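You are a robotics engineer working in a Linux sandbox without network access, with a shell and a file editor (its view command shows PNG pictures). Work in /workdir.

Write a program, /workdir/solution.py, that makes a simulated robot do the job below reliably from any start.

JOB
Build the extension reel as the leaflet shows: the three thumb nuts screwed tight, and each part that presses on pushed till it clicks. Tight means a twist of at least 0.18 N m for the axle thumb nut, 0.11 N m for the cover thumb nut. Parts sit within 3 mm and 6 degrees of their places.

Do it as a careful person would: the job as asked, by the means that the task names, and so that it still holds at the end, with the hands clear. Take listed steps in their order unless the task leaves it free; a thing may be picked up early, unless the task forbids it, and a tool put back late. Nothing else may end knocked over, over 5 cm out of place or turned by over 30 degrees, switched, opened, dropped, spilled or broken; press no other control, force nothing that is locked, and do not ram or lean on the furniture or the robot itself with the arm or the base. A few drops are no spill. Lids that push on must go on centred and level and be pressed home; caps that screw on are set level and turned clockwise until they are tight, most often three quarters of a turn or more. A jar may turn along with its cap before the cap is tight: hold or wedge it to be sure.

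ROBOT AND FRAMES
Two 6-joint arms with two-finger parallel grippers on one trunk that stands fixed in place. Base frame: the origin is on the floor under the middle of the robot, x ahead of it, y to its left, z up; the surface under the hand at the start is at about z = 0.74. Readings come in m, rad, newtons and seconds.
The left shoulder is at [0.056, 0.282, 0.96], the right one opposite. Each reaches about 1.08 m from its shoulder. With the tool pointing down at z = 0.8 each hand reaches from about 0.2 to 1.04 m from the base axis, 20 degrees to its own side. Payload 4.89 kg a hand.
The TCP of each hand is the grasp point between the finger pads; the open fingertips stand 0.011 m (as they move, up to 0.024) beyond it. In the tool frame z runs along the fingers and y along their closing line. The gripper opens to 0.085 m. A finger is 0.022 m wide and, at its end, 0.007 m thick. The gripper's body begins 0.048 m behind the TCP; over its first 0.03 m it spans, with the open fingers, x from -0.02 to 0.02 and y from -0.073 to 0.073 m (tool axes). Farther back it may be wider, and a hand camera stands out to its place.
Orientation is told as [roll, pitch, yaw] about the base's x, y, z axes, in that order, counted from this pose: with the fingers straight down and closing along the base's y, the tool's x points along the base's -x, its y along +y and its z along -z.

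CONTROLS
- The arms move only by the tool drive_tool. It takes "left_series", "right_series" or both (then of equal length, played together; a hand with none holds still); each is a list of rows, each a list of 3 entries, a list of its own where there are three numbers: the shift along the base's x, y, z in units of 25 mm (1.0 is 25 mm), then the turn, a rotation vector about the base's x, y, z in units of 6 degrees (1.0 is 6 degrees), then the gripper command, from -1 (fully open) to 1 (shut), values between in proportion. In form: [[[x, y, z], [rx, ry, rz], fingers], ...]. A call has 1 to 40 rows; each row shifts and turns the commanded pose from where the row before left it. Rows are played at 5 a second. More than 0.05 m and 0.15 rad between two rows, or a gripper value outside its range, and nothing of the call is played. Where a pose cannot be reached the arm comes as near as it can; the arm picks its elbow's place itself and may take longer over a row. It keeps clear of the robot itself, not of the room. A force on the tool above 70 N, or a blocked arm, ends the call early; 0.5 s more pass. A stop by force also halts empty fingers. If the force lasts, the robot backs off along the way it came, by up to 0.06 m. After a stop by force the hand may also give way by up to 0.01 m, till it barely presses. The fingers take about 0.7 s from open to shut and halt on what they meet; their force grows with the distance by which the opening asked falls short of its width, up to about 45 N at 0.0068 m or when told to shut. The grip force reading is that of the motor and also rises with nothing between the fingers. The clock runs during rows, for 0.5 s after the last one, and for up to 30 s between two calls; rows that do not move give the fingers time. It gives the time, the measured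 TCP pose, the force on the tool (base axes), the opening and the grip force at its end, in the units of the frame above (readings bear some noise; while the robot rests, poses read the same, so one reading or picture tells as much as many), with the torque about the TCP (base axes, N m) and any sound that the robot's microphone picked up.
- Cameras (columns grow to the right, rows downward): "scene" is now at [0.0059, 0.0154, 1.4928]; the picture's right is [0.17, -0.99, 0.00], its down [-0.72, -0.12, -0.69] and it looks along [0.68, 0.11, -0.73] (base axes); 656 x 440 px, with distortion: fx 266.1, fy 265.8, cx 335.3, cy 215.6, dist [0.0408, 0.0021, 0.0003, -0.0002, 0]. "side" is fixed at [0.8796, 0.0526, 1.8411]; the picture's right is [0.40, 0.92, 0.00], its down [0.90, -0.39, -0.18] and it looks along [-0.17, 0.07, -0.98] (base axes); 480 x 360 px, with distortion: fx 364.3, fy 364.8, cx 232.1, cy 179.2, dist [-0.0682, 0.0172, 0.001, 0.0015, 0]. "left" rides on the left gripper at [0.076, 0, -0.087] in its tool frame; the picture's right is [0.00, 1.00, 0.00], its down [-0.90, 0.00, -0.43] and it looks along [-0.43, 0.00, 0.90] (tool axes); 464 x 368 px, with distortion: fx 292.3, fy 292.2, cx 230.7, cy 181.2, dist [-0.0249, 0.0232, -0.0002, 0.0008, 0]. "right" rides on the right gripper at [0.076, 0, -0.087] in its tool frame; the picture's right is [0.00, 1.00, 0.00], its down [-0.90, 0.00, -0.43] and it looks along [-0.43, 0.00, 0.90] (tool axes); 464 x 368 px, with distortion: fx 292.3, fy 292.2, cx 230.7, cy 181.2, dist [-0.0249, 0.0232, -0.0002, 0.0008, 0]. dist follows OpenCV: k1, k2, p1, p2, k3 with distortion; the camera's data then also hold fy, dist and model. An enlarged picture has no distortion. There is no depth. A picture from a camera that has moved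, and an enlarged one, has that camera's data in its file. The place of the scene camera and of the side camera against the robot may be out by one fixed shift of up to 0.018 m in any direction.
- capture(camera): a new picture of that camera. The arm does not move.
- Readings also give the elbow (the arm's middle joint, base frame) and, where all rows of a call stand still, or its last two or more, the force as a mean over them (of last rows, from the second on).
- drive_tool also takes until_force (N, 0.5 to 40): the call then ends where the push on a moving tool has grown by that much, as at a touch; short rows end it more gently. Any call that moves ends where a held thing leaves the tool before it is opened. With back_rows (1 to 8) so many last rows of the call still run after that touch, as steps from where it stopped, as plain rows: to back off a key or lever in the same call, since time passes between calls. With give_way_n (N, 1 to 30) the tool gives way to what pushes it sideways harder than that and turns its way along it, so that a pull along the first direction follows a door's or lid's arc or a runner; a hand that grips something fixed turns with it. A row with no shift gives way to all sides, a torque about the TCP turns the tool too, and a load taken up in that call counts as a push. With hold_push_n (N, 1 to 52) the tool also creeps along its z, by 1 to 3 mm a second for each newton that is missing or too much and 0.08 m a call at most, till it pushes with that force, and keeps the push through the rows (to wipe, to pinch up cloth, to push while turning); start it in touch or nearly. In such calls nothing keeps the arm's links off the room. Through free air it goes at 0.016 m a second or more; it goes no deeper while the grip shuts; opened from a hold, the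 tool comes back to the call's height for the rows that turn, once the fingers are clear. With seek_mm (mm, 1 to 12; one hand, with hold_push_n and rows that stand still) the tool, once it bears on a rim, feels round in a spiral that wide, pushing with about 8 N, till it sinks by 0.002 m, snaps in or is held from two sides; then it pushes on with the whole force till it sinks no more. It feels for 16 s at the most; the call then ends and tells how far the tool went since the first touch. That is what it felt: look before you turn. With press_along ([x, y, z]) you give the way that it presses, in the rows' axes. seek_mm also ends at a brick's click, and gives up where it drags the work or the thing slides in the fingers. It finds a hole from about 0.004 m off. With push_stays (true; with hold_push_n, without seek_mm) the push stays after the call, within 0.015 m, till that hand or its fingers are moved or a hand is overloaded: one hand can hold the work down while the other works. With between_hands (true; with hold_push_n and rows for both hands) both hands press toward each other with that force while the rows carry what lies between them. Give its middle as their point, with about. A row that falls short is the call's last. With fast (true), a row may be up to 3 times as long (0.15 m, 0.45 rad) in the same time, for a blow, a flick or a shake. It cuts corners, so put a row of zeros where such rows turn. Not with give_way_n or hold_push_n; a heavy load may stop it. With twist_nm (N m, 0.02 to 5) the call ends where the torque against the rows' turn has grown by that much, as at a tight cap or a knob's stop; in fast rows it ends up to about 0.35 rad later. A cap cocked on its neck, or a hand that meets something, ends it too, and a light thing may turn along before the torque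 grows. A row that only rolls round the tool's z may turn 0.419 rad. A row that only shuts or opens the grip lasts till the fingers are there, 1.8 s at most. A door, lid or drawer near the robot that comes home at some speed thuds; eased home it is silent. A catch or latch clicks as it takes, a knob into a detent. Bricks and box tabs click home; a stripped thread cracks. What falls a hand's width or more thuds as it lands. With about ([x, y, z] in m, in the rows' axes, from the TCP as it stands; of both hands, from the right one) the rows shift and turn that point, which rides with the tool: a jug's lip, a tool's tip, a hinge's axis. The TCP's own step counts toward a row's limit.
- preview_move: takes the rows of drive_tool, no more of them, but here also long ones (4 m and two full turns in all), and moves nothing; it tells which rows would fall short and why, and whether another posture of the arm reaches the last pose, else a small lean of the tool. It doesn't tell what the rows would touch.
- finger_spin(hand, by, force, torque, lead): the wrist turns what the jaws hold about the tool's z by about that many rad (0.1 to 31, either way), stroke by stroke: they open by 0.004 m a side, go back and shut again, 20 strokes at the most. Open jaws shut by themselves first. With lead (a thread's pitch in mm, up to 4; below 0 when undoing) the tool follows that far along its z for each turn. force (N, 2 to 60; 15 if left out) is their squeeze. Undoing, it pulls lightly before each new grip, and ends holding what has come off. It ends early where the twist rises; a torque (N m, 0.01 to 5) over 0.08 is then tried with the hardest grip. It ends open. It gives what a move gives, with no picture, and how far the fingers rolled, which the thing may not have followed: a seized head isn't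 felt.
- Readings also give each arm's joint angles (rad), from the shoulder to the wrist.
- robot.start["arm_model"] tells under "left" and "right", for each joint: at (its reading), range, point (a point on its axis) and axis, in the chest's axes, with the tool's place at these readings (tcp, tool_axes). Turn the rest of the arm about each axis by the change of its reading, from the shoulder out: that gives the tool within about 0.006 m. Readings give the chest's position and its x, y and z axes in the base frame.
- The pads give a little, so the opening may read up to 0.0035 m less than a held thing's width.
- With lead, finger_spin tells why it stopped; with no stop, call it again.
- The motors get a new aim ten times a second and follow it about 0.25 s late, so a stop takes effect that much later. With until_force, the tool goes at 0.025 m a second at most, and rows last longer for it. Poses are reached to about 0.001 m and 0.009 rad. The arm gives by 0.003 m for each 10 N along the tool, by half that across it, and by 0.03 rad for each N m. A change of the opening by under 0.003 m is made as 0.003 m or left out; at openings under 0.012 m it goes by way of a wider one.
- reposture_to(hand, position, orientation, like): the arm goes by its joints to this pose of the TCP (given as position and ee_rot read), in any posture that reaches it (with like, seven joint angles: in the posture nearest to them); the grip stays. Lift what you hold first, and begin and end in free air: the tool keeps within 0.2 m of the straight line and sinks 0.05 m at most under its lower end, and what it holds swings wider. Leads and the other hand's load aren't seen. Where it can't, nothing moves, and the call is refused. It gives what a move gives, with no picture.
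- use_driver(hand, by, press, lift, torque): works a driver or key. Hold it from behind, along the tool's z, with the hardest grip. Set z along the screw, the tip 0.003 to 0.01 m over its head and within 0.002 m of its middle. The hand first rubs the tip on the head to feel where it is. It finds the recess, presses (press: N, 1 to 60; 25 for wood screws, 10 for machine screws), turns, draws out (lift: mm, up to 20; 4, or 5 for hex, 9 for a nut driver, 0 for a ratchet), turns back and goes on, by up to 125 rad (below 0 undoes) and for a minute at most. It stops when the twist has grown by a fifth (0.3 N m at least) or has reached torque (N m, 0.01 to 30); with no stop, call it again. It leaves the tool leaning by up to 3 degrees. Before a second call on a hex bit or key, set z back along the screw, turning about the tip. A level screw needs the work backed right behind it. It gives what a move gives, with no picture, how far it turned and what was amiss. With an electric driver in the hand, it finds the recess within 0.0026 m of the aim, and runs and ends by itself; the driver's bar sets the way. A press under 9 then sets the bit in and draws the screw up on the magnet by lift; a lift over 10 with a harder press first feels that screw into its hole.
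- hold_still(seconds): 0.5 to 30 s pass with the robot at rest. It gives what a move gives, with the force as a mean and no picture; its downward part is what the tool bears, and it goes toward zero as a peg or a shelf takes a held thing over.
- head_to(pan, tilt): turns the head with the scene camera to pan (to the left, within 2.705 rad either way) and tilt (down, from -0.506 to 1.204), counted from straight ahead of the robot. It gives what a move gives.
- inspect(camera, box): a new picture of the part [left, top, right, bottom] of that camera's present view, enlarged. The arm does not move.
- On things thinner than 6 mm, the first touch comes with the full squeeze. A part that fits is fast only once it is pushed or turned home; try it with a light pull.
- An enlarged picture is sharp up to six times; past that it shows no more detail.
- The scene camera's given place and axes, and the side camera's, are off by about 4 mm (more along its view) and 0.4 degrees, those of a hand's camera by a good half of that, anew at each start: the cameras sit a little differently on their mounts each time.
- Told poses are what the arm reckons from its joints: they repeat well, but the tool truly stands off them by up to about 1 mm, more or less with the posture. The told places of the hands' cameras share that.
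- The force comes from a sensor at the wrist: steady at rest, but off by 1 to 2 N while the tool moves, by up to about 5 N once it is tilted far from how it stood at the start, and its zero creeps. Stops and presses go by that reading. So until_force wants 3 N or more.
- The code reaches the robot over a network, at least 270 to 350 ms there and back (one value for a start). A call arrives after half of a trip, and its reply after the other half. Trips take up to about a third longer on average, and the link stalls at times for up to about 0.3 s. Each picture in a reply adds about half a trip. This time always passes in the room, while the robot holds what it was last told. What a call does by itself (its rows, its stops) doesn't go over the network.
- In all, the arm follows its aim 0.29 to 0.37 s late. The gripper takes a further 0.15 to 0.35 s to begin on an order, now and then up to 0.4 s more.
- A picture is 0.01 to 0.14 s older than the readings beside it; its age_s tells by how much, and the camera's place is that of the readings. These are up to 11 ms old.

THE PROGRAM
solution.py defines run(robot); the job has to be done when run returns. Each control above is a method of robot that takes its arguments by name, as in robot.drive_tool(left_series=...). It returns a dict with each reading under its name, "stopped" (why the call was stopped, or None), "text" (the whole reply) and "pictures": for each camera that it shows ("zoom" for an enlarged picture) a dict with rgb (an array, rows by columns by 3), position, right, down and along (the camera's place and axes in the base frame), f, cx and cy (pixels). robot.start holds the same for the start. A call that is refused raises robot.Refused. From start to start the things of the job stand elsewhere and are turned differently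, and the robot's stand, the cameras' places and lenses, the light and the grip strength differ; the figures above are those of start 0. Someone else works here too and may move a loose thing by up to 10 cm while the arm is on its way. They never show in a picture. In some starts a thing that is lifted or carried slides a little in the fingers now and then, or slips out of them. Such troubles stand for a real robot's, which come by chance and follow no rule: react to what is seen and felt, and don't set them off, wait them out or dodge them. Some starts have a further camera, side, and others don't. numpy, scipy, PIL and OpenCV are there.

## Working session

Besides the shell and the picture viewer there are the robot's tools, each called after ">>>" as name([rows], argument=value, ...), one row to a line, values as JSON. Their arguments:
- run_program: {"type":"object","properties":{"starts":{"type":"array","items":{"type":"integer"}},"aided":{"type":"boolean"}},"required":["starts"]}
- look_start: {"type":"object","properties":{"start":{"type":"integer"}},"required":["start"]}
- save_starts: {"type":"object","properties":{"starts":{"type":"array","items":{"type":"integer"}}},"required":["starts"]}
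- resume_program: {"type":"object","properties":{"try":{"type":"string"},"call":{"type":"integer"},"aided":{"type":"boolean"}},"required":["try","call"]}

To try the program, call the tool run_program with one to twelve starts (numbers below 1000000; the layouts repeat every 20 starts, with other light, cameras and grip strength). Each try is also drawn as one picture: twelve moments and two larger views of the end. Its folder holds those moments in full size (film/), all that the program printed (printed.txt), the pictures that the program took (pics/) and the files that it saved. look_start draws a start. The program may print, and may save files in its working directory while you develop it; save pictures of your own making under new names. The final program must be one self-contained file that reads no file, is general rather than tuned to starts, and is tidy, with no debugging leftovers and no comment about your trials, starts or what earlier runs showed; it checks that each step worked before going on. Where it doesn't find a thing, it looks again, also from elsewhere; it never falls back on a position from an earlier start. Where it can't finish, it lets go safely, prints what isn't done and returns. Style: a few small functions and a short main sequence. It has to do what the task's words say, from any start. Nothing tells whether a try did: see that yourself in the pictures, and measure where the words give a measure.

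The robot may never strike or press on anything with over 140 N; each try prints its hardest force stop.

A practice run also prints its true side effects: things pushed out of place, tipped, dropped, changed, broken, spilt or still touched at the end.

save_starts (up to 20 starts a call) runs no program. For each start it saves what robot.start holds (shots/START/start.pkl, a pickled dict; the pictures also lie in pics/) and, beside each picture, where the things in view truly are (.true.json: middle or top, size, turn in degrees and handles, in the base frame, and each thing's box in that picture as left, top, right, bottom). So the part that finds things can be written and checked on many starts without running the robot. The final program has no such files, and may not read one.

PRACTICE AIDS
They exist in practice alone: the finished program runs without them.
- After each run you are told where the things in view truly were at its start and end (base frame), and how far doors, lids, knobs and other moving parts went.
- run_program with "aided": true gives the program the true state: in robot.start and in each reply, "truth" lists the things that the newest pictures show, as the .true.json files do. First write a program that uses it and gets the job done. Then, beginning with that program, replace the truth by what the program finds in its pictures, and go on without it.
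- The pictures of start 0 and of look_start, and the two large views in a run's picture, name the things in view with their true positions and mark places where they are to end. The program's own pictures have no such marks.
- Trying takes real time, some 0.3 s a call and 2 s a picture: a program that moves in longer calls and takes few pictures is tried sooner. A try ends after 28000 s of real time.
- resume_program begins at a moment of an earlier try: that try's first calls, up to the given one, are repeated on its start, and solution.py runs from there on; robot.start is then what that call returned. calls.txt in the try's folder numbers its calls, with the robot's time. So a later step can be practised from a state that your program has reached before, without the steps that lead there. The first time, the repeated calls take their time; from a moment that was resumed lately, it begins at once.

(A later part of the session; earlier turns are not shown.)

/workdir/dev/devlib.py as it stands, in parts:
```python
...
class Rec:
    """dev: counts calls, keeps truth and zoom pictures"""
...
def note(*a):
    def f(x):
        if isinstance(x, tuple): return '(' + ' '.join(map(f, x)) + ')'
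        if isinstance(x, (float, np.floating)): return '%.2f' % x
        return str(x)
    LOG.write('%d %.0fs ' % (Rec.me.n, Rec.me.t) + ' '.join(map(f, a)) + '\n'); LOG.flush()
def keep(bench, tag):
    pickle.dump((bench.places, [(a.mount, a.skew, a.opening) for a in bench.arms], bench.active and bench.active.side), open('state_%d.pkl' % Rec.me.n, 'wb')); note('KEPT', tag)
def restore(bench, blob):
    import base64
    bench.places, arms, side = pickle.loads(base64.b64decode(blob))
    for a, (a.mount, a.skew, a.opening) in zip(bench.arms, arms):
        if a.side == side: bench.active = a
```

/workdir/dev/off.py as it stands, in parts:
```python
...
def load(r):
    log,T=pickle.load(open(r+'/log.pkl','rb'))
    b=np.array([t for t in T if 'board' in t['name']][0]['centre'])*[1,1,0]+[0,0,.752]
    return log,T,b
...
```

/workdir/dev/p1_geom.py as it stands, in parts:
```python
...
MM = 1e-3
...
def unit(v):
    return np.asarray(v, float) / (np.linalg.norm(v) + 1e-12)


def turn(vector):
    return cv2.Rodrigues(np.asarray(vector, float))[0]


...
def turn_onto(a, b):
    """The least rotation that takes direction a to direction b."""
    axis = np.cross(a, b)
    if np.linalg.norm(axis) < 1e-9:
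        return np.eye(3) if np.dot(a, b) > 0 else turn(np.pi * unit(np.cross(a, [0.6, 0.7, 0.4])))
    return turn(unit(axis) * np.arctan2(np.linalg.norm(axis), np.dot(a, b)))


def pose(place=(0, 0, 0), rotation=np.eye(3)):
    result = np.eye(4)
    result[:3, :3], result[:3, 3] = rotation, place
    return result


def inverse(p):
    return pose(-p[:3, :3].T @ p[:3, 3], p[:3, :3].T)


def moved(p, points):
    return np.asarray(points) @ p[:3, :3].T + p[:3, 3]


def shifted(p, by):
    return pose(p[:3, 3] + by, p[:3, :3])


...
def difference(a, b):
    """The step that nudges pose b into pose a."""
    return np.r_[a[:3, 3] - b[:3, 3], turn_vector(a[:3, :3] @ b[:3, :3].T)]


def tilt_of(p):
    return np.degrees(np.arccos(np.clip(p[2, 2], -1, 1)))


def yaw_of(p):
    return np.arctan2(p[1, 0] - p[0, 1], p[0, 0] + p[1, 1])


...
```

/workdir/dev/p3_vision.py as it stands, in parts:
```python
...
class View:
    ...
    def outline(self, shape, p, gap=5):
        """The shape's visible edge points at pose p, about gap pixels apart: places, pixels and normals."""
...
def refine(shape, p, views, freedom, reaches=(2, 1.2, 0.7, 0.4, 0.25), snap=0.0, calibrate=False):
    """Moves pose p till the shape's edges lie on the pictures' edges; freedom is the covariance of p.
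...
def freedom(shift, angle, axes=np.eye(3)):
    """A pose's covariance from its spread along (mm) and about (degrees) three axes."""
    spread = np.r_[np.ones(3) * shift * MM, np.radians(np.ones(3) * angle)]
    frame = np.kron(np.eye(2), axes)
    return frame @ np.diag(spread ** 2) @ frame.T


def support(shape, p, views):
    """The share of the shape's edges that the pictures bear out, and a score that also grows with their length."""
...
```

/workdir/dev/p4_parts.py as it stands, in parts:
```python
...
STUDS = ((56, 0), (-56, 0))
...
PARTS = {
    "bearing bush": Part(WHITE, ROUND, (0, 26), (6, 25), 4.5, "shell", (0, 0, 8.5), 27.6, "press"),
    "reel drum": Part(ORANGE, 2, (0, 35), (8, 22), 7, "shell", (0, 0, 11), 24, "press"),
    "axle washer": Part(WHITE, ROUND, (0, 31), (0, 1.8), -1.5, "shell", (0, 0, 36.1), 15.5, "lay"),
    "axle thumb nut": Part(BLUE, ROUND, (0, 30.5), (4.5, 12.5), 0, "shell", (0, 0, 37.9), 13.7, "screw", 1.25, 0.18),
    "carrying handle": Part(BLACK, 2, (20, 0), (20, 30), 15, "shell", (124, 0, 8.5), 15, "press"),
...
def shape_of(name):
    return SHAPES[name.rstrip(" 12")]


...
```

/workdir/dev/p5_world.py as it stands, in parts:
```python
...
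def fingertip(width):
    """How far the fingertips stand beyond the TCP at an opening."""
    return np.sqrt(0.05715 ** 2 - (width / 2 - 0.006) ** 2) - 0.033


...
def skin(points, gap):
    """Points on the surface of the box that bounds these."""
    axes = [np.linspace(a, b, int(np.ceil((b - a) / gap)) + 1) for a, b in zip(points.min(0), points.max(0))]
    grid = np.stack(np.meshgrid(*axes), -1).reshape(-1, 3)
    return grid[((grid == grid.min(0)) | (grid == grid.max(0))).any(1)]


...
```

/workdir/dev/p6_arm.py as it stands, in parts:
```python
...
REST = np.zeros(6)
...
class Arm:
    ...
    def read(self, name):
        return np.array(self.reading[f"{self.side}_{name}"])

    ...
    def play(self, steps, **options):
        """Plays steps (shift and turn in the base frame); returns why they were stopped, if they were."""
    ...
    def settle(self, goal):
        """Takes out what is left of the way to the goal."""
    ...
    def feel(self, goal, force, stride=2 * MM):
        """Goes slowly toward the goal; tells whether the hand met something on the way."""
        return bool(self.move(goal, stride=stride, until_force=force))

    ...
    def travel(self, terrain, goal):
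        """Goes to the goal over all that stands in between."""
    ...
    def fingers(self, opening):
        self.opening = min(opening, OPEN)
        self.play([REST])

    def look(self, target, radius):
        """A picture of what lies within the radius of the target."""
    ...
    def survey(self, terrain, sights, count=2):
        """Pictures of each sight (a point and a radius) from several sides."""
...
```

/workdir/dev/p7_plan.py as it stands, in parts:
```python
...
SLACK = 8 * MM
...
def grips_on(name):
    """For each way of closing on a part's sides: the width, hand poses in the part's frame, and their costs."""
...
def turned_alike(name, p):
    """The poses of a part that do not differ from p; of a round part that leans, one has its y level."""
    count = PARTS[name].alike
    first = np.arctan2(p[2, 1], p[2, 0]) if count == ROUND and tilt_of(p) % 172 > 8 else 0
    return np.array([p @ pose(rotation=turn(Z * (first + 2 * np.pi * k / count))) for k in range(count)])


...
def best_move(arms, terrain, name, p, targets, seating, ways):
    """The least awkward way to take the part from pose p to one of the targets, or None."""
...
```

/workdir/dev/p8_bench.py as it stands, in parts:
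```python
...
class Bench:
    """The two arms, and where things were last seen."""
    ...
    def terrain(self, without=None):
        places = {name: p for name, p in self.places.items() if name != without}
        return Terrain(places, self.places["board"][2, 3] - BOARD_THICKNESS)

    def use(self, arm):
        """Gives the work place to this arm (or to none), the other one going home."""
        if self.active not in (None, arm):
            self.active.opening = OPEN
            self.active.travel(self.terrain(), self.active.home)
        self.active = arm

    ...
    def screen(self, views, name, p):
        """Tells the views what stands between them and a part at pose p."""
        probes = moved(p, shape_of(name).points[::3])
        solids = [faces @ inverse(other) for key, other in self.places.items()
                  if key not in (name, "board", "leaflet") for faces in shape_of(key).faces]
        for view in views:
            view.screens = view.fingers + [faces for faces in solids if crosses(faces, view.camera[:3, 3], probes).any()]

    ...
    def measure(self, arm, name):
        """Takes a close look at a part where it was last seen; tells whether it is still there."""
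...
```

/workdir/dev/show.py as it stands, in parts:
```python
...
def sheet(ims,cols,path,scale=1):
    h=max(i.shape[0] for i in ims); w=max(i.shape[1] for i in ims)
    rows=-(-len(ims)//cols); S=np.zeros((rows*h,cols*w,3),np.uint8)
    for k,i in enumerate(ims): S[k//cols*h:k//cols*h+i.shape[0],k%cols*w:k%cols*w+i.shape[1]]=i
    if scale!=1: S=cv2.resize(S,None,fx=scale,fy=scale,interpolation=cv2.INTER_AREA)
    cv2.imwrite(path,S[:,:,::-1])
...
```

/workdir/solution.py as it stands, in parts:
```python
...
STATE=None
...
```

```bash
cd /workdir && cat dev/p8_bench.py dev/devlib.py dev/exp1.py dev/build.py
```

```text
# ---------------------------------------------------------------- finding things

class Bench:
    """The two arms, and where things were last seen."""

    def __init__(self, robot):
        self.robot = robot
        self.arms = [Arm(robot, "left"), Arm(robot, "right")]
        self.places = {}
        self.active = None

    def terrain(self, without=None):
        places = {name: p for name, p in self.places.items() if name != without}
        return Terrain(places, self.places["board"][2, 3] - BOARD_THICKNESS)

    def use(self, arm):
        """Gives the work place to this arm (or to none), the other one going home."""
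        if self.active not in (None, arm):
            self.active.opening = OPEN
            self.active.travel(self.terrain(), self.active.home)
        self.active = arm

    def arm_for(self, point):
        return self.arms[int(point[1] < self.places["board"][1, 3])]

    def screen(self, views, name, p):
        """Tells the views what stands between them and a part at pose p."""
        probes = moved(p, shape_of(name).points[::3])
        solids = [faces @ inverse(other) for key, other in self.places.items()
                  if key not in (name, "board", "leaflet") for faces in shape_of(key).faces]
        for view in views:
            view.screens = view.fingers + [faces for faces in solids if crosses(faces, view.camera[:3, 3], probes).any()]

    def find_shell(self):
        """Finds the shell and its board roughly, from the head."""
        station = Shape([], [oblong(300, 800, 0, (5, 0)), ring(92.8, 52.8), ring(88.6, 52.8)])
        height, width = self.robot.start["pictures"]["scene"]["rgb"].shape[:2]
        for pan in (0.0, 0.3, -0.3):
            self.robot.head_to(pan=pan, tilt=0.8)
            box = [width // 5, height // 7, width * 4 // 5, height * 3 // 4]
            views = [View(self.robot.inspect(camera="scene", box=box)["pictures"]["zoom"])]
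            tries = [guess(SHAPES["shell"], [np.eye(3)], np.array([x, y, 0.78]), views, 0.04, 0)
                     for x, y in itertools.product(np.arange(0.5, 1, 0.08), np.arange(-0.4, 0.41, 0.08))]
            fits = [refine(station, p, views, freedom((10, 10, 0.1), (0.1, 0.1, 2)), (15, 8)) for p in tries]
            shell = max(fits, key=lambda p: support(station, p, views)[1])
            note('scene', shell[:3, 3], support(station, shell, views)) # DEV
            if support(station, shell, views)[0] > 0.5:
                self.places = {"shell": shell, "board": shell, "leaflet": shell @ pose([0.17, 0.03, -BOARD_THICKNESS])}
                return
        raise Trouble("the reel's shell is not to be seen")

    def calibrate(self, arm):
        """Finds how the hand's camera sits, from looks at the shell and a touch on its axle."""
        self.use(arm)
        shape, shell, terrain = SHAPES["shell"], self.places["shell"], self.terrain()
        axle = moved(shell, 0.7 * AXLE_TOP)
        views = arm.survey(terrain, [(axle, 0.03), (axle, 0.15)], 5)
        for snap in (25 * MM, 3 * MM):
            shell = refine(shape, shell, views[::2], freedom((20, 20, 1), 0.02), (2, 1.2, 0.7), snap, calibrate=True)
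        if support(shape, shell, views[::2])[0] < 0.5:
            raise Trouble("the axle is not to be seen")
        arm.opening = 0.0
        stances = [pose(moved(shell, AXLE_TOP) + fingertip(0) * Z, turn(Z * yaw) @ DOWN) @ pose(3.5 * MM * Y) for yaw in (-0.6, 0, 0.6)]
        stance = next((p for p in stances if np.isfinite(posture(arm.side, p)[0]).all()), None)
        if stance is not None:
            arm.travel(terrain, shifted(stance, 0.03 * Z))
            arm.move(shifted(stance, 0.008 * Z))
            if arm.feel(shifted(stance, -0.008 * Z), 3, 1 * MM):
                note('touch', (arm.hand[2, 3] - stance[2, 3]) * 1e3, arm.read('contact_force'), arm.read('grip_width')) # DEV
                shell = shifted(shell, (arm.hand[2, 3] - stance[2, 3]) * Z)
            arm.move(shifted(stance, 0.04 * Z))
        arm.opening = OPEN
        for view in views[1::2]:
            view.camera = view.told @ inverse(views[0].told) @ views[0].camera
        shell = refine(shape, shell, views, freedom((5, 5, 0.02), (0.02, 0.02, 2)), (2, 1.4, 1, 0.7, 0.5, 0.3, 0.3), calibrate=True)
        arm.mount = inverse(views[0].told) @ views[0].camera
        note('calibrated', arm.side, shell[:3, 3] * 1e3, np.degrees(yaw_of(shell)), support(shape, shell, views), difference(arm.mount, np.eye(4)) * 1e3) # DEV
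        self.places["shell"] = self.places["board"] = shell

    def overview(self, arm, offset=0.0):
        """Wide pictures of the arm's half of the table."""
        self.use(arm)
        terrain, views = self.terrain(), []
        for x, y in ((-0.1, 0.16), (0.1, 0.16), (0.1, 0.44), (-0.1, 0.44)):
            target = moved(self.places["board"], [x + offset, (y - offset) * MIRROR[arm.side][1, 1], 0])
            arm.travel(terrain, arm.vantages(terrain, target, 0.38, 1)[0])
            views.append(arm.look(target, 1.0))
        return views

    def find_room(self, views):
        """Finds the edges of the board, and the leaflet."""
        level, reaches = freedom((10, 10, 0.02), (0.02, 0.02, 2)), (10, 5, 3, 2)
        self.places["board"] = refine(SHAPES["board"], self.places["board"], views, level, reaches)
        shape, leaflet = SHAPES["leaflet"], self.places["leaflet"]
        for across in (0.08, 0.015):
            yaws = [turn(Z * yaw) for yaw in np.radians(np.arange(-6, 7, 1.5))]
            leaflet = guess(shape, yaws, moved(leaflet, shape.middle), views, across, 0)
        leaflet = refine(shape, leaflet, views, level, reaches)
        if support(shape, leaflet, views)[0] > 0.5:
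            self.places["leaflet"] = leaflet

    def identify(self, spot, names):
        """Looks closely at a spot and notes which of these parts lies there, if any."""
        arm, radius = self.arm_for(spot), shape_of(names[0]).radius
        self.use(arm)
        spot, across = spot + min(radius / 2, 0.02) * Z, 0.01 + 0.4 * radius
        views = arm.survey(self.terrain(), [(spot, max(radius + across, 0.04))])
        for name in names:
            self.screen(views, name, pose(spot - shape_of(name).middle))
            p = recognise(name, views, spot, across)
            note('identify', name, spot, 'tilt', tilt_of(p), support(shape_of(name), p, views)) # DEV
            if support(shape_of(name), p, views)[0] > 0.56:
                self.places[name] = p
                return

    def find_parts(self, views):
        """Looks for the parts whose places are not known, the big and clear ones first."""
        chart = Chart(self.places, self.terrain(), views)
        for name in sorted(PARTS, key=lambda name: (PARTS[name].tint == GREY, -shape_of(name).radius)):
            spots = itertools.islice(chart.spots(name, self.places), 5)
            while name not in self.places and (spot := next(spots, None)) is not None:
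                self.identify(spot, [name, *[other for other in kin_of(name) if other != name and other not in self.places]])

    def search(self, name):
        """Looks for a part all over, and again from elsewhere."""
        for offset in (0.0, 0.05, -0.05):
            for arm in sorted(self.arms, key=lambda arm: arm is not self.active):
                if name not in self.places:
                    self.find_parts(self.overview(arm, offset))
        if name not in self.places:
            raise Trouble(f"the {name} is not to be found")

    def measure(self, arm, name):
        """Takes a close look at a part where it was last seen; tells whether it is still there."""
        self.use(arm)
        shape, p = shape_of(name), self.places[name]
        middle = moved(p, shape.middle)
        views = arm.survey(self.terrain(), [(middle, shape.radius + 0.012)])
        self.screen(views, name, p)
        p = refine(shape, refine(shape, p, views, freedom(3, 3), (1.5,), 4 * MM), views, freedom(2, 5))
        if support(shape, p, views)[0] < 0.6:
            p = max(p, recognise(name, views, middle, 0.012 + 0.2 * shape.radius), key=lambda p: support(shape, p, views)[1])
        note('measure', name, arm.side, difference(p, self.places[name])[:3] * 1e3, 'tilt', tilt_of(p), support(shape, p, views)) # DEV
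        self.places[name] = p
        if support(shape, p, views)[0] < 0.45:
            del self.places[name]
        return name in self.places


import pickle, time, re
np.set_printoptions(precision=2, suppress=True, linewidth=250)
LOG = open('notes.txt', 'w')
class Rec:
    """dev: counts calls, keeps truth and zoom pictures"""
    def __init__(s, robot): s._r = robot; s.start = robot.start; s.n = 0; s.t = 0; s.log = []; s.truth = robot.start.get('truth'); Rec.me = s
    def __getattr__(s, n):
        f = getattr(s._r, n)
        if not callable(f) or n == 'Refused': return f
        def g(**k):
            s.n += 1
            r = f(**k); s.t = r.get('time_s', s.t); s.last = r
            if n == 'inspect': s.truth = r.get('truth')
            elif r.get('stopped') or n not in ('drive_tool',) or 'hold_push_n' in k or re.search('sound|heard|click|thud|crack', r['text']):
                LOG.write('   [%d %s] %s\n' % (s.n, n, ' | '.join(l for l in r['text'].split('\n') if not re.match(r'(left|right)_|chest|head|time_s', l)))); LOG.flush()
            return r
        return g
def note(*a):
    def f(x):
        if isinstance(x, tuple): return '(' + ' '.join(map(f, x)) + ')'
        if isinstance(x, (float, np.floating)): return '%.2f' % x
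        return str(x)
    LOG.write('%d %.0fs ' % (Rec.me.n, Rec.me.t) + ' '.join(map(f, a)) + '\n'); LOG.flush()
def keep(bench, tag):
    pickle.dump((bench.places, [(a.mount, a.skew, a.opening) for a in bench.arms], bench.active and bench.active.side), open('state_%d.pkl' % Rec.me.n, 'wb')); note('KEPT', tag)
def restore(bench, blob):
    import base64
    bench.places, arms, side = pickle.loads(base64.b64decode(blob))
    for a, (a.mount, a.skew, a.opening) in zip(bench.arms, arms):
        if a.side == side: bench.active = a


def run(robot):
    robot = Rec(robot); bench = Bench(robot); t0=time.time()
    for arm in bench.arms: arm.move(arm.home)
    bench.find_shell(); views = []
    for arm in bench.arms:
        bench.calibrate(arm); views += bench.overview(arm)
    bench.find_room(views); bench.find_parts(views)
    bench.use(None); keep(bench, 'found')
    print([n for n in PARTS if n not in bench.places], time.time()-t0)
import sys,glob,re,base64
# build.py final | build.py MAIN [state.pkl]
src=''.join(open(f).read() for f in sorted(glob.glob('/workdir/dev/p[1-9]_*.py')))
if sys.argv[1]=='final': src=''.join(l for l in src.splitlines(True) if '# DEV' not in l)
else:
    src+=open('/workdir/dev/devlib.py').read()
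    src+='\nSTATE=%r\n'%(base64.b64encode(open(sys.argv[2],'rb').read()) if len(sys.argv)>2 else None)
    if sys.argv[1]!='dev': src+=open('/workdir/dev/'+sys.argv[1]+'.py').read()
open('/workdir/solution.py','w').write(src); compile(src,'solution.py','exec'); print(len(src.splitlines()),'lines')
```

```bash
cd /workdir; ls runs runs/008_start22; cat runs/008_start22/printed.txt | head -60; tail -5 runs/008_start22/calls.txt; ls start0 start0/pics pics | head -30
```

```text
runs:
002_start0
003_start0
004_start0
005_start12
006_start20
006_start26
007_start22
007_start23
007_start24
007_start28
007_start30
007_start35
007_start37
007_start39
008_start22

runs/008_start22:
calls.txt
film
film.png
notes.txt
pics
printed.txt
solution.py
state_119.pkl
[] 186.36750483512878
115 218.1 s drive_tool
116 218.5 s inspect
117 223.1 s drive_tool
118 223.4 s inspect
119 228.9 s drive_tool
pics:

start0:
pics

start0/pics:
000_left.json
000_left.png
000_right.json
000_right.png
000_scene.json
000_scene.png
000_side.json
000_side.png
```

```bash
cd /workdir && cat dev/off.py dev/show.py dev/t8.py
```

```text
import pickle,sys,time,glob
sys.path.insert(0,'/workdir/dev')
from show import sheet
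exec(''.join(open(f).read() for f in sorted(glob.glob('/workdir/dev/p[1-6]_*.py'))))
np.set_printoptions(precision=2,suppress=True,linewidth=200)
RUNS=sorted(glob.glob('/workdir/runs/00[67]_start*'),key=lambda r:r[-2:])
def load(r):
    log,T=pickle.load(open(r+'/log.pkl','rb'))
    b=np.array([t for t in T if 'board' in t['name']][0]['centre'])*[1,1,0]+[0,0,.752]
    return log,T,b
def mk(l,mount=np.eye(4),width=.085):
    p=dict(l['pic']); p['rgb']=cv2.imdecode(p['png'],1); v=View(p,mount); v.rgb=p['rgb']
    if l['side']!='scene':
        v.hand=v.told@inverse(CAMERA); v.screens=[faces_of(moved(v.hand,b)) for b in gripper_boxes(width)[:6]]
    return v
def draw(v,items,im=None,z=1):
    im=(v.rgb if im is None else im).copy()
    if z!=1: im=cv2.resize(im,None,fx=z,fy=z,interpolation=cv2.INTER_CUBIC)
    for sh,p in items:
        for x,y in v.outline(sh,p,4)[1]: im[int(round((y+.5)*z-.5)),int(round((x+.5)*z-.5))]=(255,255,0) 
    return im
import pickle,sys,cv2,numpy as np
def sheet(ims,cols,path,scale=1):
    h=max(i.shape[0] for i in ims); w=max(i.shape[1] for i in ims)
    rows=-(-len(ims)//cols); S=np.zeros((rows*h,cols*w,3),np.uint8)
    for k,i in enumerate(ims): S[k//cols*h:k//cols*h+i.shape[0],k%cols*w:k%cols*w+i.shape[1]]=i
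    if scale!=1: S=cv2.resize(S,None,fx=scale,fy=scale,interpolation=cv2.INTER_AREA)
    cv2.imwrite(path,S[:,:,::-1])
if __name__=='__main__':
    log,T=pickle.load(open(sys.argv[1]+'/log.pkl','rb'))
    ims=[cv2.imdecode(l['pic']['png'],1) for l in log if l['tag'] in sys.argv[2].split(',')]
    print([i.shape for i in ims]); sheet(ims,3,'a.png',float(sys.argv[3]))
exec(open('/workdir/dev/off.py').read()); exec(open('/workdir/dev/p7_plan.py').read())
W=pickle.load(open('dev/places.pkl','rb')); R={**pickle.load(open('dev/fits0.pkl','rb')),**pickle.load(open('dev/fits1.pkl','rb'))}
class A:
    def __init__(s,side): s.side=side
arms=[A('left'),A('right')]
for r in RUNS[int(sys.argv[1])::2]:
    pl=dict(W[r]); pl['shell']=shifted(pl['shell'],-.6*MM*Z); table=.7394
    pl['board']=shifted(pl['board'],-.6*MM*Z)
    for (rr,tag),p in R.items():
        if rr==r: pl[tag[0] if tag[0] in PARTS else tag[0]+(' 2' if tag[0]+' 1' in pl else ' 1')]=p
    out=[]; t0=time.time()
    for n,part in PARTS.items():
        ter=Terrain({k:v for k,v in pl.items() if k!=n},table); seat=pl[part.base]@pose(np.array(part.seat)*MM)
        p=pl[n]
        if n=='axle washer' and p[2,2]<0: p=p@pose([0,0,.0018],turn(X*np.pi))
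        m=best_move(arms,ter,n,p,turned_alike(n,seat),True,grips_on(n)) if tilt_of(p)<40 else None; kind='seat'
        if m is None:
            kind='up'; s=pl['board'][:3,3]+[.04,.22*np.sign(p[1,3]-pl['board'][1,3]),0]
            m=best_move(arms,ter,n,p,np.array([pose(s,turn(Z*a)) for a in np.arange(24)*np.pi/12]),False,grips_on(n))
        if m is None:
            kind='LIE'; sh=shape_of(n); T=[]
            for a in np.radians(np.arange(120,241,30)):
                Rr=turn(Z*a)@FACES['broad']; T.append(pose(s-Rr@sh.middle*[1,1,0]-Z*(sh.points@Rr.T)[:,2].min(),Rr))
            m=best_move(arms,ter,n,p,np.array(T),False,grips_on(n)+end_grips_on(n))
            if m: m2=best_move(arms,ter,n,m.target,np.array([pose(s,turn(Z*a)) for a in np.arange(24)*np.pi/12]),False,grips_on(n)); kind+='(%s)'%(m2 and round(m2.cost,1))
        if m is None and 'handle' not in n or 'None' in kind:
            for w,G,c in grips_on(n)+end_grips_on(n):
                H=(turned_alike(n,p if m is None else m.target)@G[:,None]).reshape(-1,4,4); ok=(H[:,2,2]<-.32)&(abs(H[:,2,1])<.6); H=H[ok]; g=ter.gap(H,np.vstack(gripper_boxes(w)[:2]+gripper_boxes(w+SLACK)[:2]),1); H=H[g>.0015]
                cl=ter.clearance('right',H,w+SLACK); print(n,w,len(G),ok.sum(),len(H),(cl>-1).sum(),(cl>.0015).sum(),moved(p,shape_of(n).points)[:,2].min())
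        if m is None: out.append('NONE %s'%n)
        else:
            tip=moved(m.grip,[0,0,fingertip(m.width)])*1e3; h=m.start@m.grip
            out.append('%s:%s%s c%.1f lean%.0f pick%.0f v%.0f u%.0f'%(n.split()[-1][:4],m.arm.side[0],kind,m.cost,180-tilt_of(m.grip),180-tilt_of(h),np.hypot(*tip[:2]),tip[2]))
        pl[n]=seat
    print(r[-2:],' | '.join(out),'%.0fs'%(time.time()-t0))
```

View /workdir/runs/008_start22/film.png

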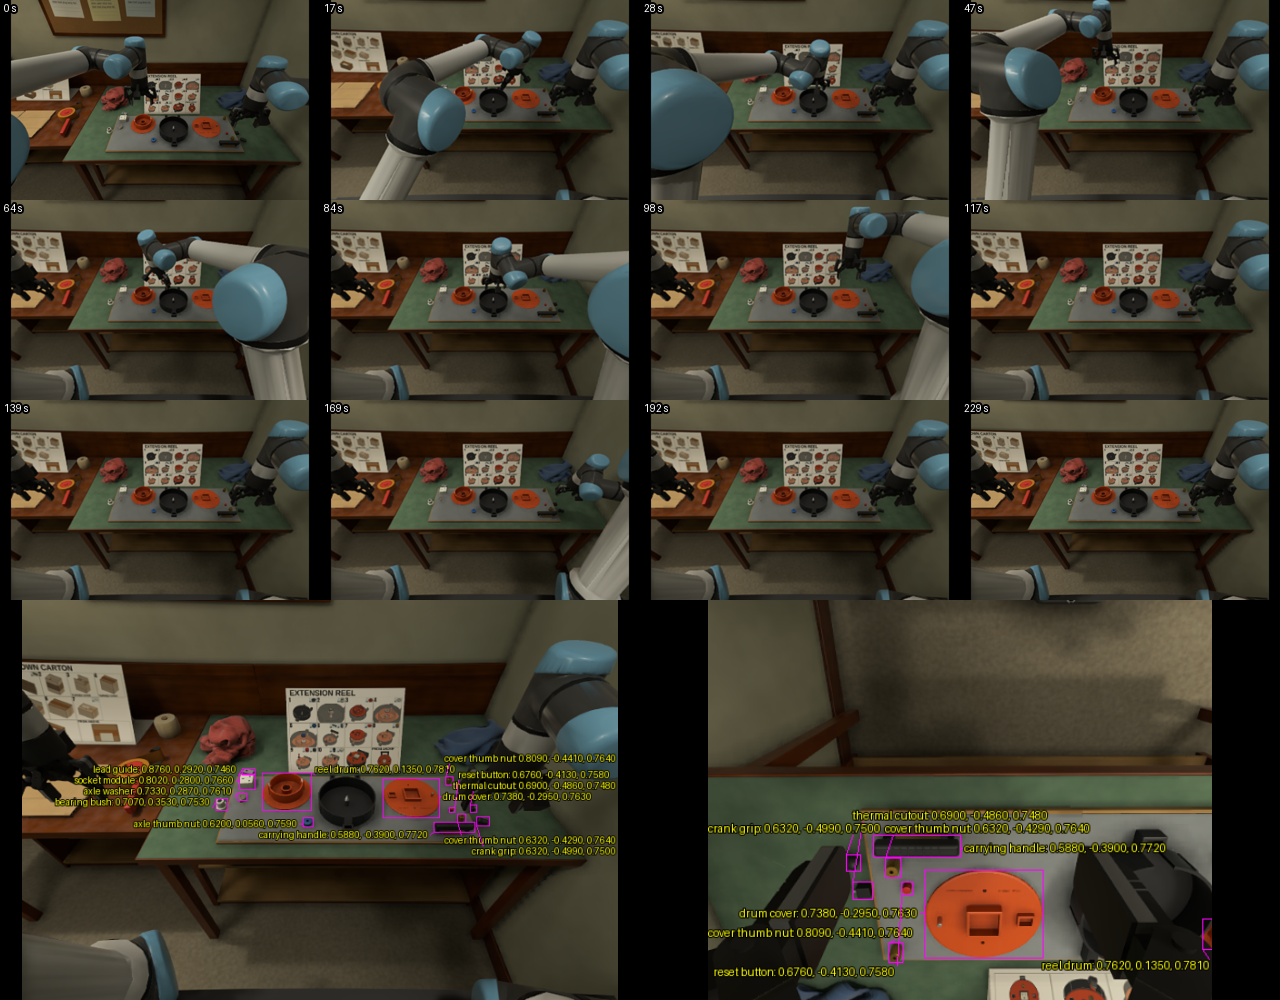

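```bash
cd /workdir && ls runs/002_start0/pics runs/003_start0/pics | head -60; python3 - <<'E'
import json
d=json.load(open('shots/2/pics/000_scene.true.json'))
for t in (d if isinstance(d,list) else d.get('things',d)): print(t)
E
```

```text
runs/002_start0/pics:
000_left.json
000_left.png
000_right.json
000_right.png
000_scene.json
000_scene.png
000_side.json
000_side.png
001_zoom.json
001_zoom.png
002_zoom.json
002_zoom.png
003_zoom.json
003_zoom.png
004_zoom.json
004_zoom.png
005_zoom.json
005_zoom.png
006_zoom.json
006_zoom.png
007_zoom.json
007_zoom.png

runs/003_start0/pics:
000_left.json
000_left.png
000_right.json
000_right.png
000_scene.json
000_scene.png
000_side.json
000_side.png
003_left.json
003_left.png
004_zoom.json
004_zoom.png
006_zoom.json
006_zoom.png
007_zoom.json
007_zoom.png
008_zoom.json
008_zoom.png
009_zoom.json
009_zoom.png
010_zoom.json
010_zoom.png
011_zoom.json
011_zoom.png
012_zoom.json
012_zoom.png
013_zoom.json
013_zoom.png
{'name': 'bearing bush', 'centre': [0.707, 0.353, 0.753], 'size': [0.038, 0.036, 0.027], 'yaw': 19.0, 'tilt': 0, 'foot_top_z': [0.74, 0.767], 'box': [217, 221, 229, 233]}
{'name': 'reel drum', 'centre': [0.762, 0.135, 0.781], 'size': [0.17, 0.166, 0.058], 'yaw': -169.0, 'tilt': 0, 'foot_top_z': [0.752, 0.81], 'box': [264, 193, 314, 232]}
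{'name': 'axle washer', 'centre': [0.733, 0.287, 0.761], 'size': [0.032, 0.03, 0.002], 'yaw': -90.0, 'tilt': 0, 'foot_top_z': [0.76, 0.762], 'box': [238, 215, 248, 222]}
{'name': 'drum cover', 'centre': [0.738, -0.295, 0.763], 'size': [0.187, 0.187, 0.022], 'yaw': -90.0, 'tilt': 0, 'foot_top_z': [0.752, 0.773], 'box': [386, 195, 442, 234]}
{'name': 'axle thumb nut', 'centre': [0.62, 0.056, 0.759], 'size': [0.031, 0.031, 0.014], 'yaw': -109.0, 'tilt': 0, 'foot_top_z': [0.752, 0.766], 'box': [306, 237, 316, 247]}
{'name': 'lead guide', 'centre': [0.876, 0.291, 0.746], 'size': [0.022, 0.012, 0.04], 'yaw': 163.0, 'tilt': 90, 'foot_top_z': [0.74, 0.752], 'box': [243, 190, 255, 196]}
{'name': 'cover thumb nut', 'centre': [0.632, -0.429, 0.764], 'size': [0.02, 0.02, 0.024], 'yaw': -118.0, 'tilt': 0, 'foot_top_z': [0.752, 0.776], 'box': [460, 229, 468, 237]}
{'name': 'cover thumb nut', 'centre': [0.809, -0.441, 0.764], 'size': [0.02, 0.02, 0.024], 'yaw': 36.0, 'tilt': 0, 'foot_top_z': [0.752, 0.776], 'box': [447, 192, 454, 200]}
{'name': 'thermal cutout', 'centre': [0.69, -0.486, 0.748], 'size': [0.02, 0.016, 0.029], 'yaw': 5.0, 'tilt': 90, 'foot_top_z': [0.74, 0.756], 'box': [468, 220, 478, 227]}
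{'name': 'reset button', 'centre': [0.676, -0.413, 0.758], 'size': [0.014, 0.014, 0.012], 'yaw': 112.0, 'tilt': 0, 'foot_top_z': [0.752, 0.764], 'box': [451, 222, 456, 228]}
{'name': 'socket module', 'centre': [0.802, 0.28, 0.766], 'size': [0.046, 0.046, 0.028], 'yaw': 3.0, 'tilt': 0, 'foot_top_z': [0.752, 0.78], 'box': [240, 196, 256, 211]}
{'name': 'crank grip', 'centre': [0.632, -0.499, 0.75], 'size': [0.022, 0.022, 0.031], 'yaw': -174.0, 'tilt': 86, 'foot_top_z': [0.737, 0.764], 'box': [478, 232, 491, 240]}
{'name': 'carrying handle', 'centre': [0.588, -0.39, 0.772], 'size': [0.114, 0.02, 0.035], 'yaw': -90.0, 'tilt': 0, 'foot_top_z': [0.755, 0.79], 'box': [438, 236, 478, 249]}
{'name': 'reel shell', 'centre': [0.703, -0.07, 0.778], 'size': [0.187, 0.254, 0.053], 'yaw': -90.0, 'tilt': 0, 'foot_top_z': [0.752, 0.805], 'box': [321, 193, 379, 253]}
{'name': 'reel parts board', 'centre': [0.698, -0.07, 0.755], 'size': [0.8, 0.3, 0.03], 'yaw': -90.0, 'tilt': 0, 'foot_top_z': [0.74, 0.77], 'box': [218, 192, 485, 269]}
```

```bash
cd /workdir && python3 - <<'E'
import cv2,numpy as np,glob
ims=[cv2.imread(f) for f in sorted(glob.glob('runs/003_start0/pics/0*_zoom.png'))]
print([i.shape for i in ims])
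ims=[cv2.resize(i,None,fx=.45,fy=.45,interpolation=cv2.INTER_AREA)[:,:,::-1] for i in ims]
import sys; sys.path.insert(0,'dev')
from show import sheet
sheet(ims,5,'a.png')
E
```

```text
[(374, 464, 3), (374, 464, 3), (374, 464, 3), (374, 464, 3), (374, 464, 3), (374, 464, 3), (374, 464, 3), (374, 464, 3), (374, 464, 3)]
```

View /workdir/a.png

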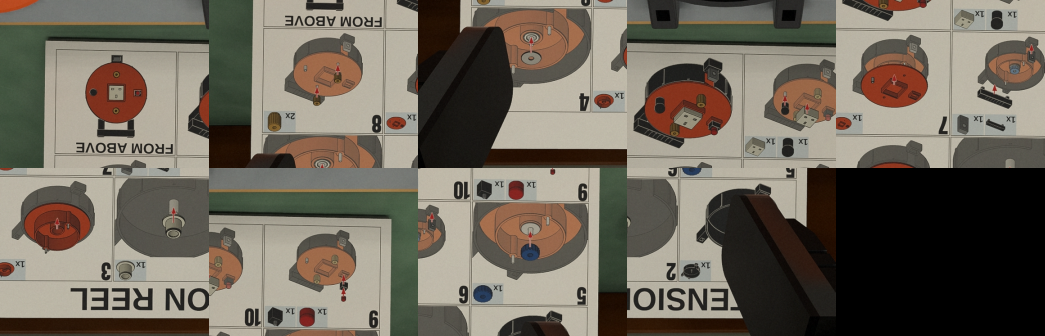

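```bash
cd /workdir && python3 - <<'E'
import cv2,numpy as np,glob
ims=[cv2.imread(f) for f in sorted(glob.glob('runs/003_start0/pics/0*_zoom.png'))]
ims=[cv2.convertScaleAbs(i[::-1,::-1,::-1],alpha=1.5) for i in ims]
import sys; sys.path.insert(0,'dev')
from show import sheet
sheet([ims[k] for k in (5,2,7,4,1,6,3,0)],4,'a.png')
E
```

```text
(no output)
```

View /workdir/a.png

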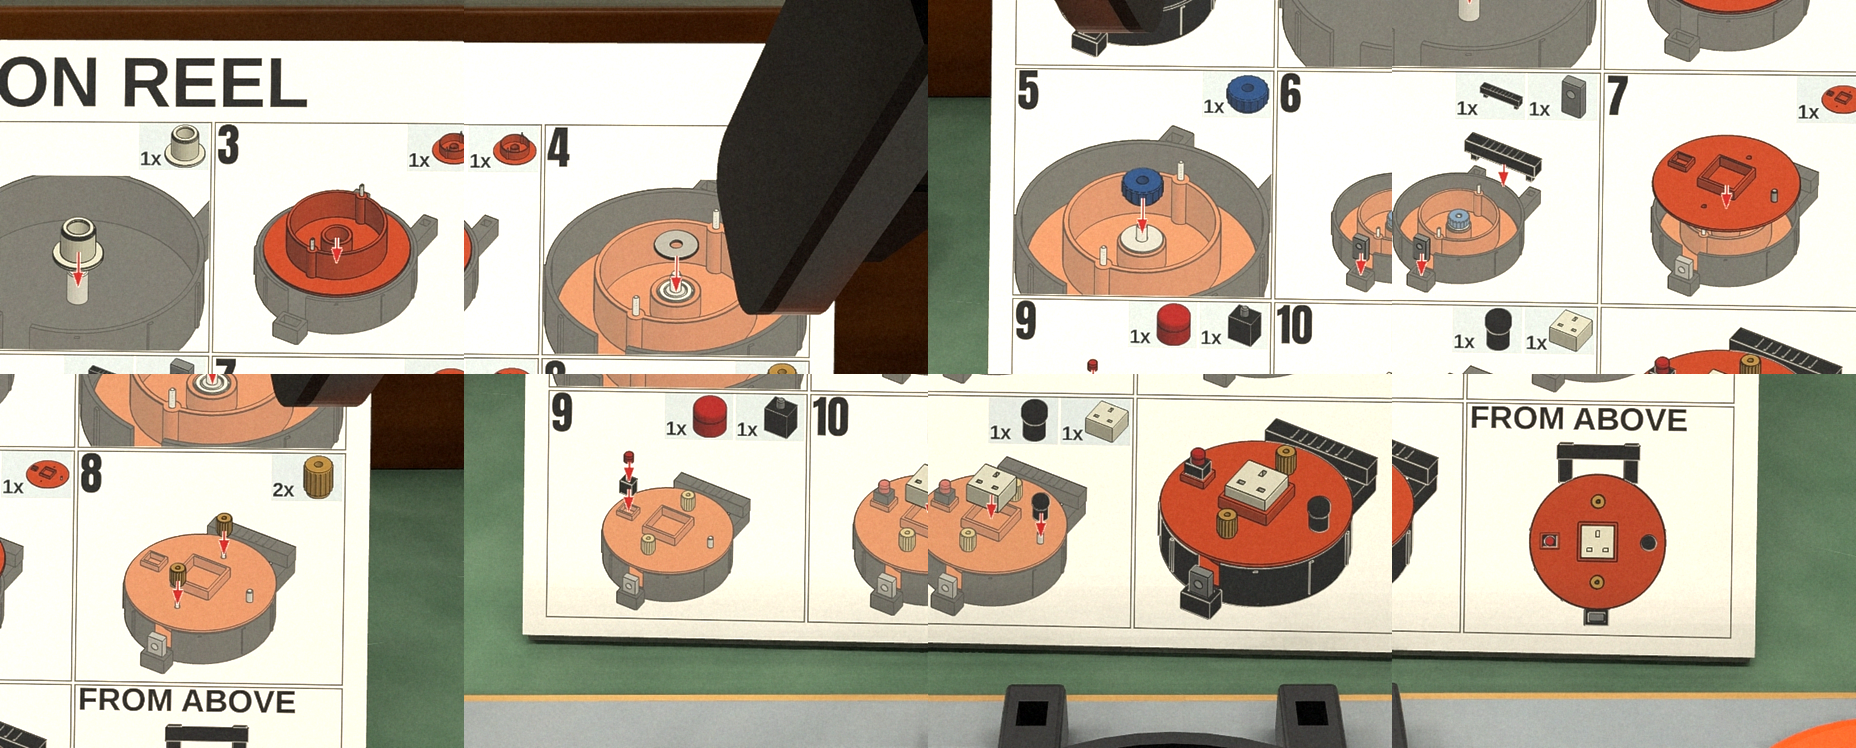

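```bash
cd /workdir && cat > dev/lab.py <<'E'

import os
SHOTS = []
def snap(view, items, tag=''):
    im = np.clip(view.image * 1.3, 0, 255).astype(np.uint8)
    for sh, p in items:
        for x, y in view.outline(sh, p, 6)[1]: im[int(round(y)), int(round(x))] = (255, 255, 0)
    cv2.putText(im, '%d %s' % (Rec.me.n, tag), (4, 14), 0, 0.45, (0, 255, 0))
    cv2.imwrite('s_%04d_%d.jpg' % (Rec.me.n, len(SHOTS)), im[:, :, ::-1]); SHOTS.append(0)

def seat_of(bench, name):
    return bench.places[PARTS[name].base] @ pose(np.array(PARTS[name].seat) * MM)

def sights_of(bench, name):
    seat, part = seat_of(bench, name), PARTS[name]
    marks = {"carrying handle": [(0, 45), (0, -45)], "drum cover": STUDS}.get(name, [(0, 0)])
    return [(moved(seat, np.array([*mark, part.entry - 4]) * MM), 0.035 if name == "socket module" else 0.022) for mark in marks]

def measure_base(bench, arm, name):
    base = PARTS[name].base
    bench.use(arm)
    views = arm.survey(bench.terrain(), sights_of(bench, name))
    p = bench.places[base]
    bench.screen(views, base, p)
    spin = 0.5 if len(views) > 2 else 0.01
    q = refine(shape_of(base), p, views, freedom((3, 3, 1), (0.01, 0.01, spin)), (1.5,), 3 * MM)
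    q = refine(shape_of(base), q, views, freedom((3, 3, 1), (0.01, 0.01, spin)))
    note('base', base, difference(q, p)[:3] * 1e3, np.degrees(difference(q, p)[3:]), support(shape_of(base), q, views))
    snap(views[0], [(shape_of(base), q)], 'base')
    bench.places[base] = q

def take(bench, name, move):
    arm, shape = move.arm, shape_of(name)
    hand = move.start @ move.grip
    out = unit(Z - hand[:3, 1] * hand[2, 1])
    arm.opening = move.width + SLACK
    arm.travel(bench.terrain(), shifted(hand, 0.05 * out))
    view = arm.look(moved(move.start, shape.middle), shape.radius + 0.01)
    bench.screen([view], name, move.start)
    q = refine(shape, move.start, [view], freedom((1, 1, 0.05), 0.01))
    note('pregrasp', difference(q, move.start)[:3] * 1e3, support(shape, q, [view]))
    arm.move(shifted(hand, 0.02 * out))
    if arm.feel(hand, 6, 4 * MM):
        note('blocked', difference(arm.hand, hand)[:3] * 1e3)
    arm.settle(hand)
    held = inverse(arm.hand) @ move.start
    arm.fingers(move.width - 8 * MM)
    note('grip', move.width * 1e3, arm.read('grip_width') * 1e3, arm.read('finger_force'), arm.read('contact_force'), 'held', held[:3, 3] * 1e3)
    arm.move(shifted(hand, 0.05 * out))
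    arm.load = moved(held, np.vstack([skin(shape.points, 0.01)]))
    del bench.places[name]
    return held

def check_hold(arm, name, held):
    shape = shape_of(name)
    p = arm.hand @ held
    view = arm.look(moved(p, shape.middle), shape.radius + 0.004)
    p = arm.hand @ held
    ray = unit(moved(p, shape.middle) - view.camera[:3, 3])
    q = refine(shape, p, [view], freedom((1, 1, 0.1), 1, turn_onto(Z, ray)))
    f = refine(shape, q, [view], freedom(3, 5))
    new = inverse(arm.hand) @ q
    d, e = difference(new, held), difference(inverse(arm.hand) @ f, held)
    note('hold', d[:3] * 1e3, np.degrees(d[3:]), support(shape, q, [view]), 'free', e[:3] * 1e3, np.degrees(e[3:]), support(shape, f, [view]))
    snap(view, [(shape, q)], 'hold')
    return new

def fit(bench, name, move, held, target):
    arm, part = move.arm, PARTS[name]
    at = lambda mm: shifted(target, mm * MM * Z) @ inverse(held)
    height = lambda: difference(arm.hand @ held, target)[:3] * 1e3
    arm.travel(bench.terrain(), at(part.entry + 30))
    held = check_hold(arm, name, held)
    views = [arm.look(*s) for s in sights_of(bench, name)[:1]]
    bench.places[name] = arm.hand @ held
    p = bench.places[part.base]; bench.screen(views, part.base, p); del bench.places[name]
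    q = refine(shape_of(part.base), p, views, freedom((1, 1, 0.02), 0.01))
    note('hover base', difference(q, p)[:3] * 1e3, support(shape_of(part.base), q, views))
    snap(views[0], [(shape_of(part.base), q)], 'hover')
    arm.move(at(part.entry + 5)); arm.settle(at(part.entry + 5))
    met = arm.feel(at(-4), 5)
    note('met', met, height(), arm.read('contact_force'), arm.read('wrist_torque'))
    return held, at, height

def release(bench, arm, name, move, held):
    p = arm.hand @ held
    arm.fingers(move.width + SLACK); arm.load = np.zeros((0, 3))
    arm.move(shifted(arm.hand, 0.06 * Z))
    bench.places[name] = p

def report(bench, arm, name):
    shape, p = shape_of(name), bench.places[name]
    views = arm.survey(bench.terrain(), [(moved(p, shape.middle), shape.radius + 0.012)])
    bench.screen(views, name, p)
    q = refine(shape, refine(shape, p, views, freedom(3, 3), (1.5,), 4 * MM), views, freedom(2, 5))
    d = inverse(bench.places[PARTS[name].base]) @ q
    note('RESULT', name, d[:3, 3] * 1e3, 'tilt', tilt_of(q), 'yaw', np.degrees(yaw_of(d)), support(shape, q, views))
    snap(views[1], [(shape, q)], 'result')
    bench.places[name] = q

def carry(bench, name):
    p = bench.places[name]
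    if name == 'axle washer' and p[2, 2] < 0: p = bench.places[name] = p @ pose([0, 0, .0018], turn(X * np.pi))
    plan = lambda arms: best_move(arms, bench.terrain(name), name, bench.places[name], turned_alike(name, seat_of(bench, name)), True, grips_on(name))
    arm = plan(bench.arms).arm
    measure_base(bench, arm, name)
    bench.measure(arm, name)
    move = plan([arm])
    note('plan', name, arm.side, move.cost, 'lean', 180 - tilt_of(move.grip), 'tips', moved(move.grip, [0, 0, fingertip(move.width)]) * 1e3)
    held = take(bench, name, move)
    return (move, *fit(bench, name, move, held, move.target))
E
cat > dev/exp2.py <<'E'
exec(open('/workdir/dev/lab.py').read()) if False else None
def run(robot):
    robot = Rec(robot); bench = Bench(robot); restore(bench, STATE)
    for name in ["bearing bush", "reel drum", "axle washer"]:
        move, held, at, height = carry(bench, name); arm = move.arm
        if name != 'axle washer':
            for f in (10, 25, 40):
                arm.play([REST] * 8, hold_push_n=f, press_along=[0, 0, -1])
                note('pressed', f, height(), arm.read('contact_force'), arm.read('grip_width') * 1e3)
        print(arm.reading['text']); print(list(arm.reading))
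        release(bench, arm, name, move, held); report(bench, arm, name); keep(bench, name)
E
sed -i '1d' dev/exp2.py
python3 - <<'E'
s=open('/workdir/dev/build.py').read()
s=s.replace("if sys.argv[1]!='dev': src+=open('/workdir/dev/'+sys.argv[1]+'.py').read()","if sys.argv[1]!='dev': src+=''.join(open('/workdir/dev/'+m+'.py').read() for m in sys.argv[1].split('+'))")
open('/workdir/dev/build.py','w').write(s)
E
python3 dev/build.py lab+exp2 runs/008_start22/state_119.pkl
```

```text
1168 lines
```

>>> resume_program(try="008_start22", call=119)

```text
start 22: the program crashed; ended at 229 s after 0 calls; force stops 0; side effects: none; picture: runs/009_start22/film.png
truly, at the start (base frame, m): bearing bush middle [0.707, 0.353, 0.753], turned 19.0 degrees; reel drum middle [0.762, 0.135, 0.781], turned -169.0 degrees; axle washer middle [0.733, 0.287, 0.761], turned -90.0 degrees; drum cover middle [0.738, -0.295, 0.763], turned -90.0 degrees; axle thumb nut middle [0.62, 0.056, 0.759], turned -109.0 degrees; lead guide middle [0.876, 0.292, 0.746], turned 163.0 degrees; cover thumb nut middle [0.632, -0.429, 0.764], turned -118.0 degrees; cover thumb nut middle [0.809, -0.441, 0.764], turned 36.0 degrees; thermal cutout middle [0.69, -0.486, 0.748], turned 5.0 degrees; reset button middle [0.676, -0.413, 0.758], turned 112.0 degrees; socket module middle [0.802, 0.28, 0.766], turned 4.0 degrees; crank grip middle [0.632, -0.499, 0.75], turned -174.0 degrees; carrying handle middle [0.588, -0.39, 0.772], turned -90.0 degrees; reel shell middle [0.703, -0.07, 0.778], turned -90.0 degrees; reel parts board middle [0.698, -0.07, 0.755], turned -90.0 degrees
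truly, at the end (base frame, m): bearing bush middle [0.707, 0.353, 0.753], turned 19.0 degrees; reel drum middle [0.762, 0.135, 0.781], turned -169.0 degrees; axle washer middle [0.733, 0.287, 0.761], turned -90.0 degrees; drum cover middle [0.738, -0.295, 0.763], turned -90.0 degrees; axle thumb nut middle [0.62, 0.056, 0.759], turned -109.0 degrees; lead guide middle [0.876, 0.292, 0.746], turned 163.0 degrees; cover thumb nut middle [0.632, -0.429, 0.764], turned -118.0 degrees; cover thumb nut middle [0.809, -0.441, 0.764], turned 36.0 degrees; thermal cutout middle [0.69, -0.486, 0.748], turned 5.0 degrees; reset button middle [0.676, -0.413, 0.758], turned 112.0 degrees; socket module middle [0.802, 0.28, 0.766], turned 4.0 degrees; crank grip middle [0.632, -0.499, 0.75], turned -174.0 degrees; carrying handle middle [0.588, -0.39, 0.772], turned -90.0 degrees
Traceback (most recent call last):
  File "solution.py", line 1160, in run
    robot = Rec(robot); bench = Bench(robot); restore(bench, STATE)
                                ~~~~~^^^^^^^
  File "solution.py", line 874, in __init__
    self.arms = [Arm(robot, "left"), Arm(robot, "right")]
                 ~~~^^^^^^^^^^^^^^^
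  File "solution.py", line 623, in __init__
    picture = robot.start["pictures"][side]
              ~~~~~~~~~~~~~~~~~~~~~~~^^^^^^
KeyError: 'left'
```

```bash
cd /workdir && python3 - <<'E'
s=open('dev/devlib.py').read()
s=s.replace("""Rec.me = s
""","""Rec.me = s; s.fix()
    def fix(s):
        if STATE:
            s.n = STATE_N
            s.start = dict(s.start, pictures={c: s.capture(camera=c)['pictures'][c] for c in ('left', 'right', 'scene')})
""")
s=s.replace("n not in ('drive_tool',)","n not in ('drive_tool', 'capture')")
open('dev/devlib.py','w').write(s)
s=open('dev/build.py').read()
s=s.replace("    if sys.argv[1]!='dev'","    src+='STATE_N=%s\\n'%(re.findall(r'state_(\\d+)',sys.argv[2])[0] if len(sys.argv)>2 else 0)\n    if sys.argv[1]!='dev'")
open('dev/build.py','w').write(s)
E
python3 dev/build.py lab+exp2 runs/008_start22/state_119.pkl
```

```text
1173 lines
```

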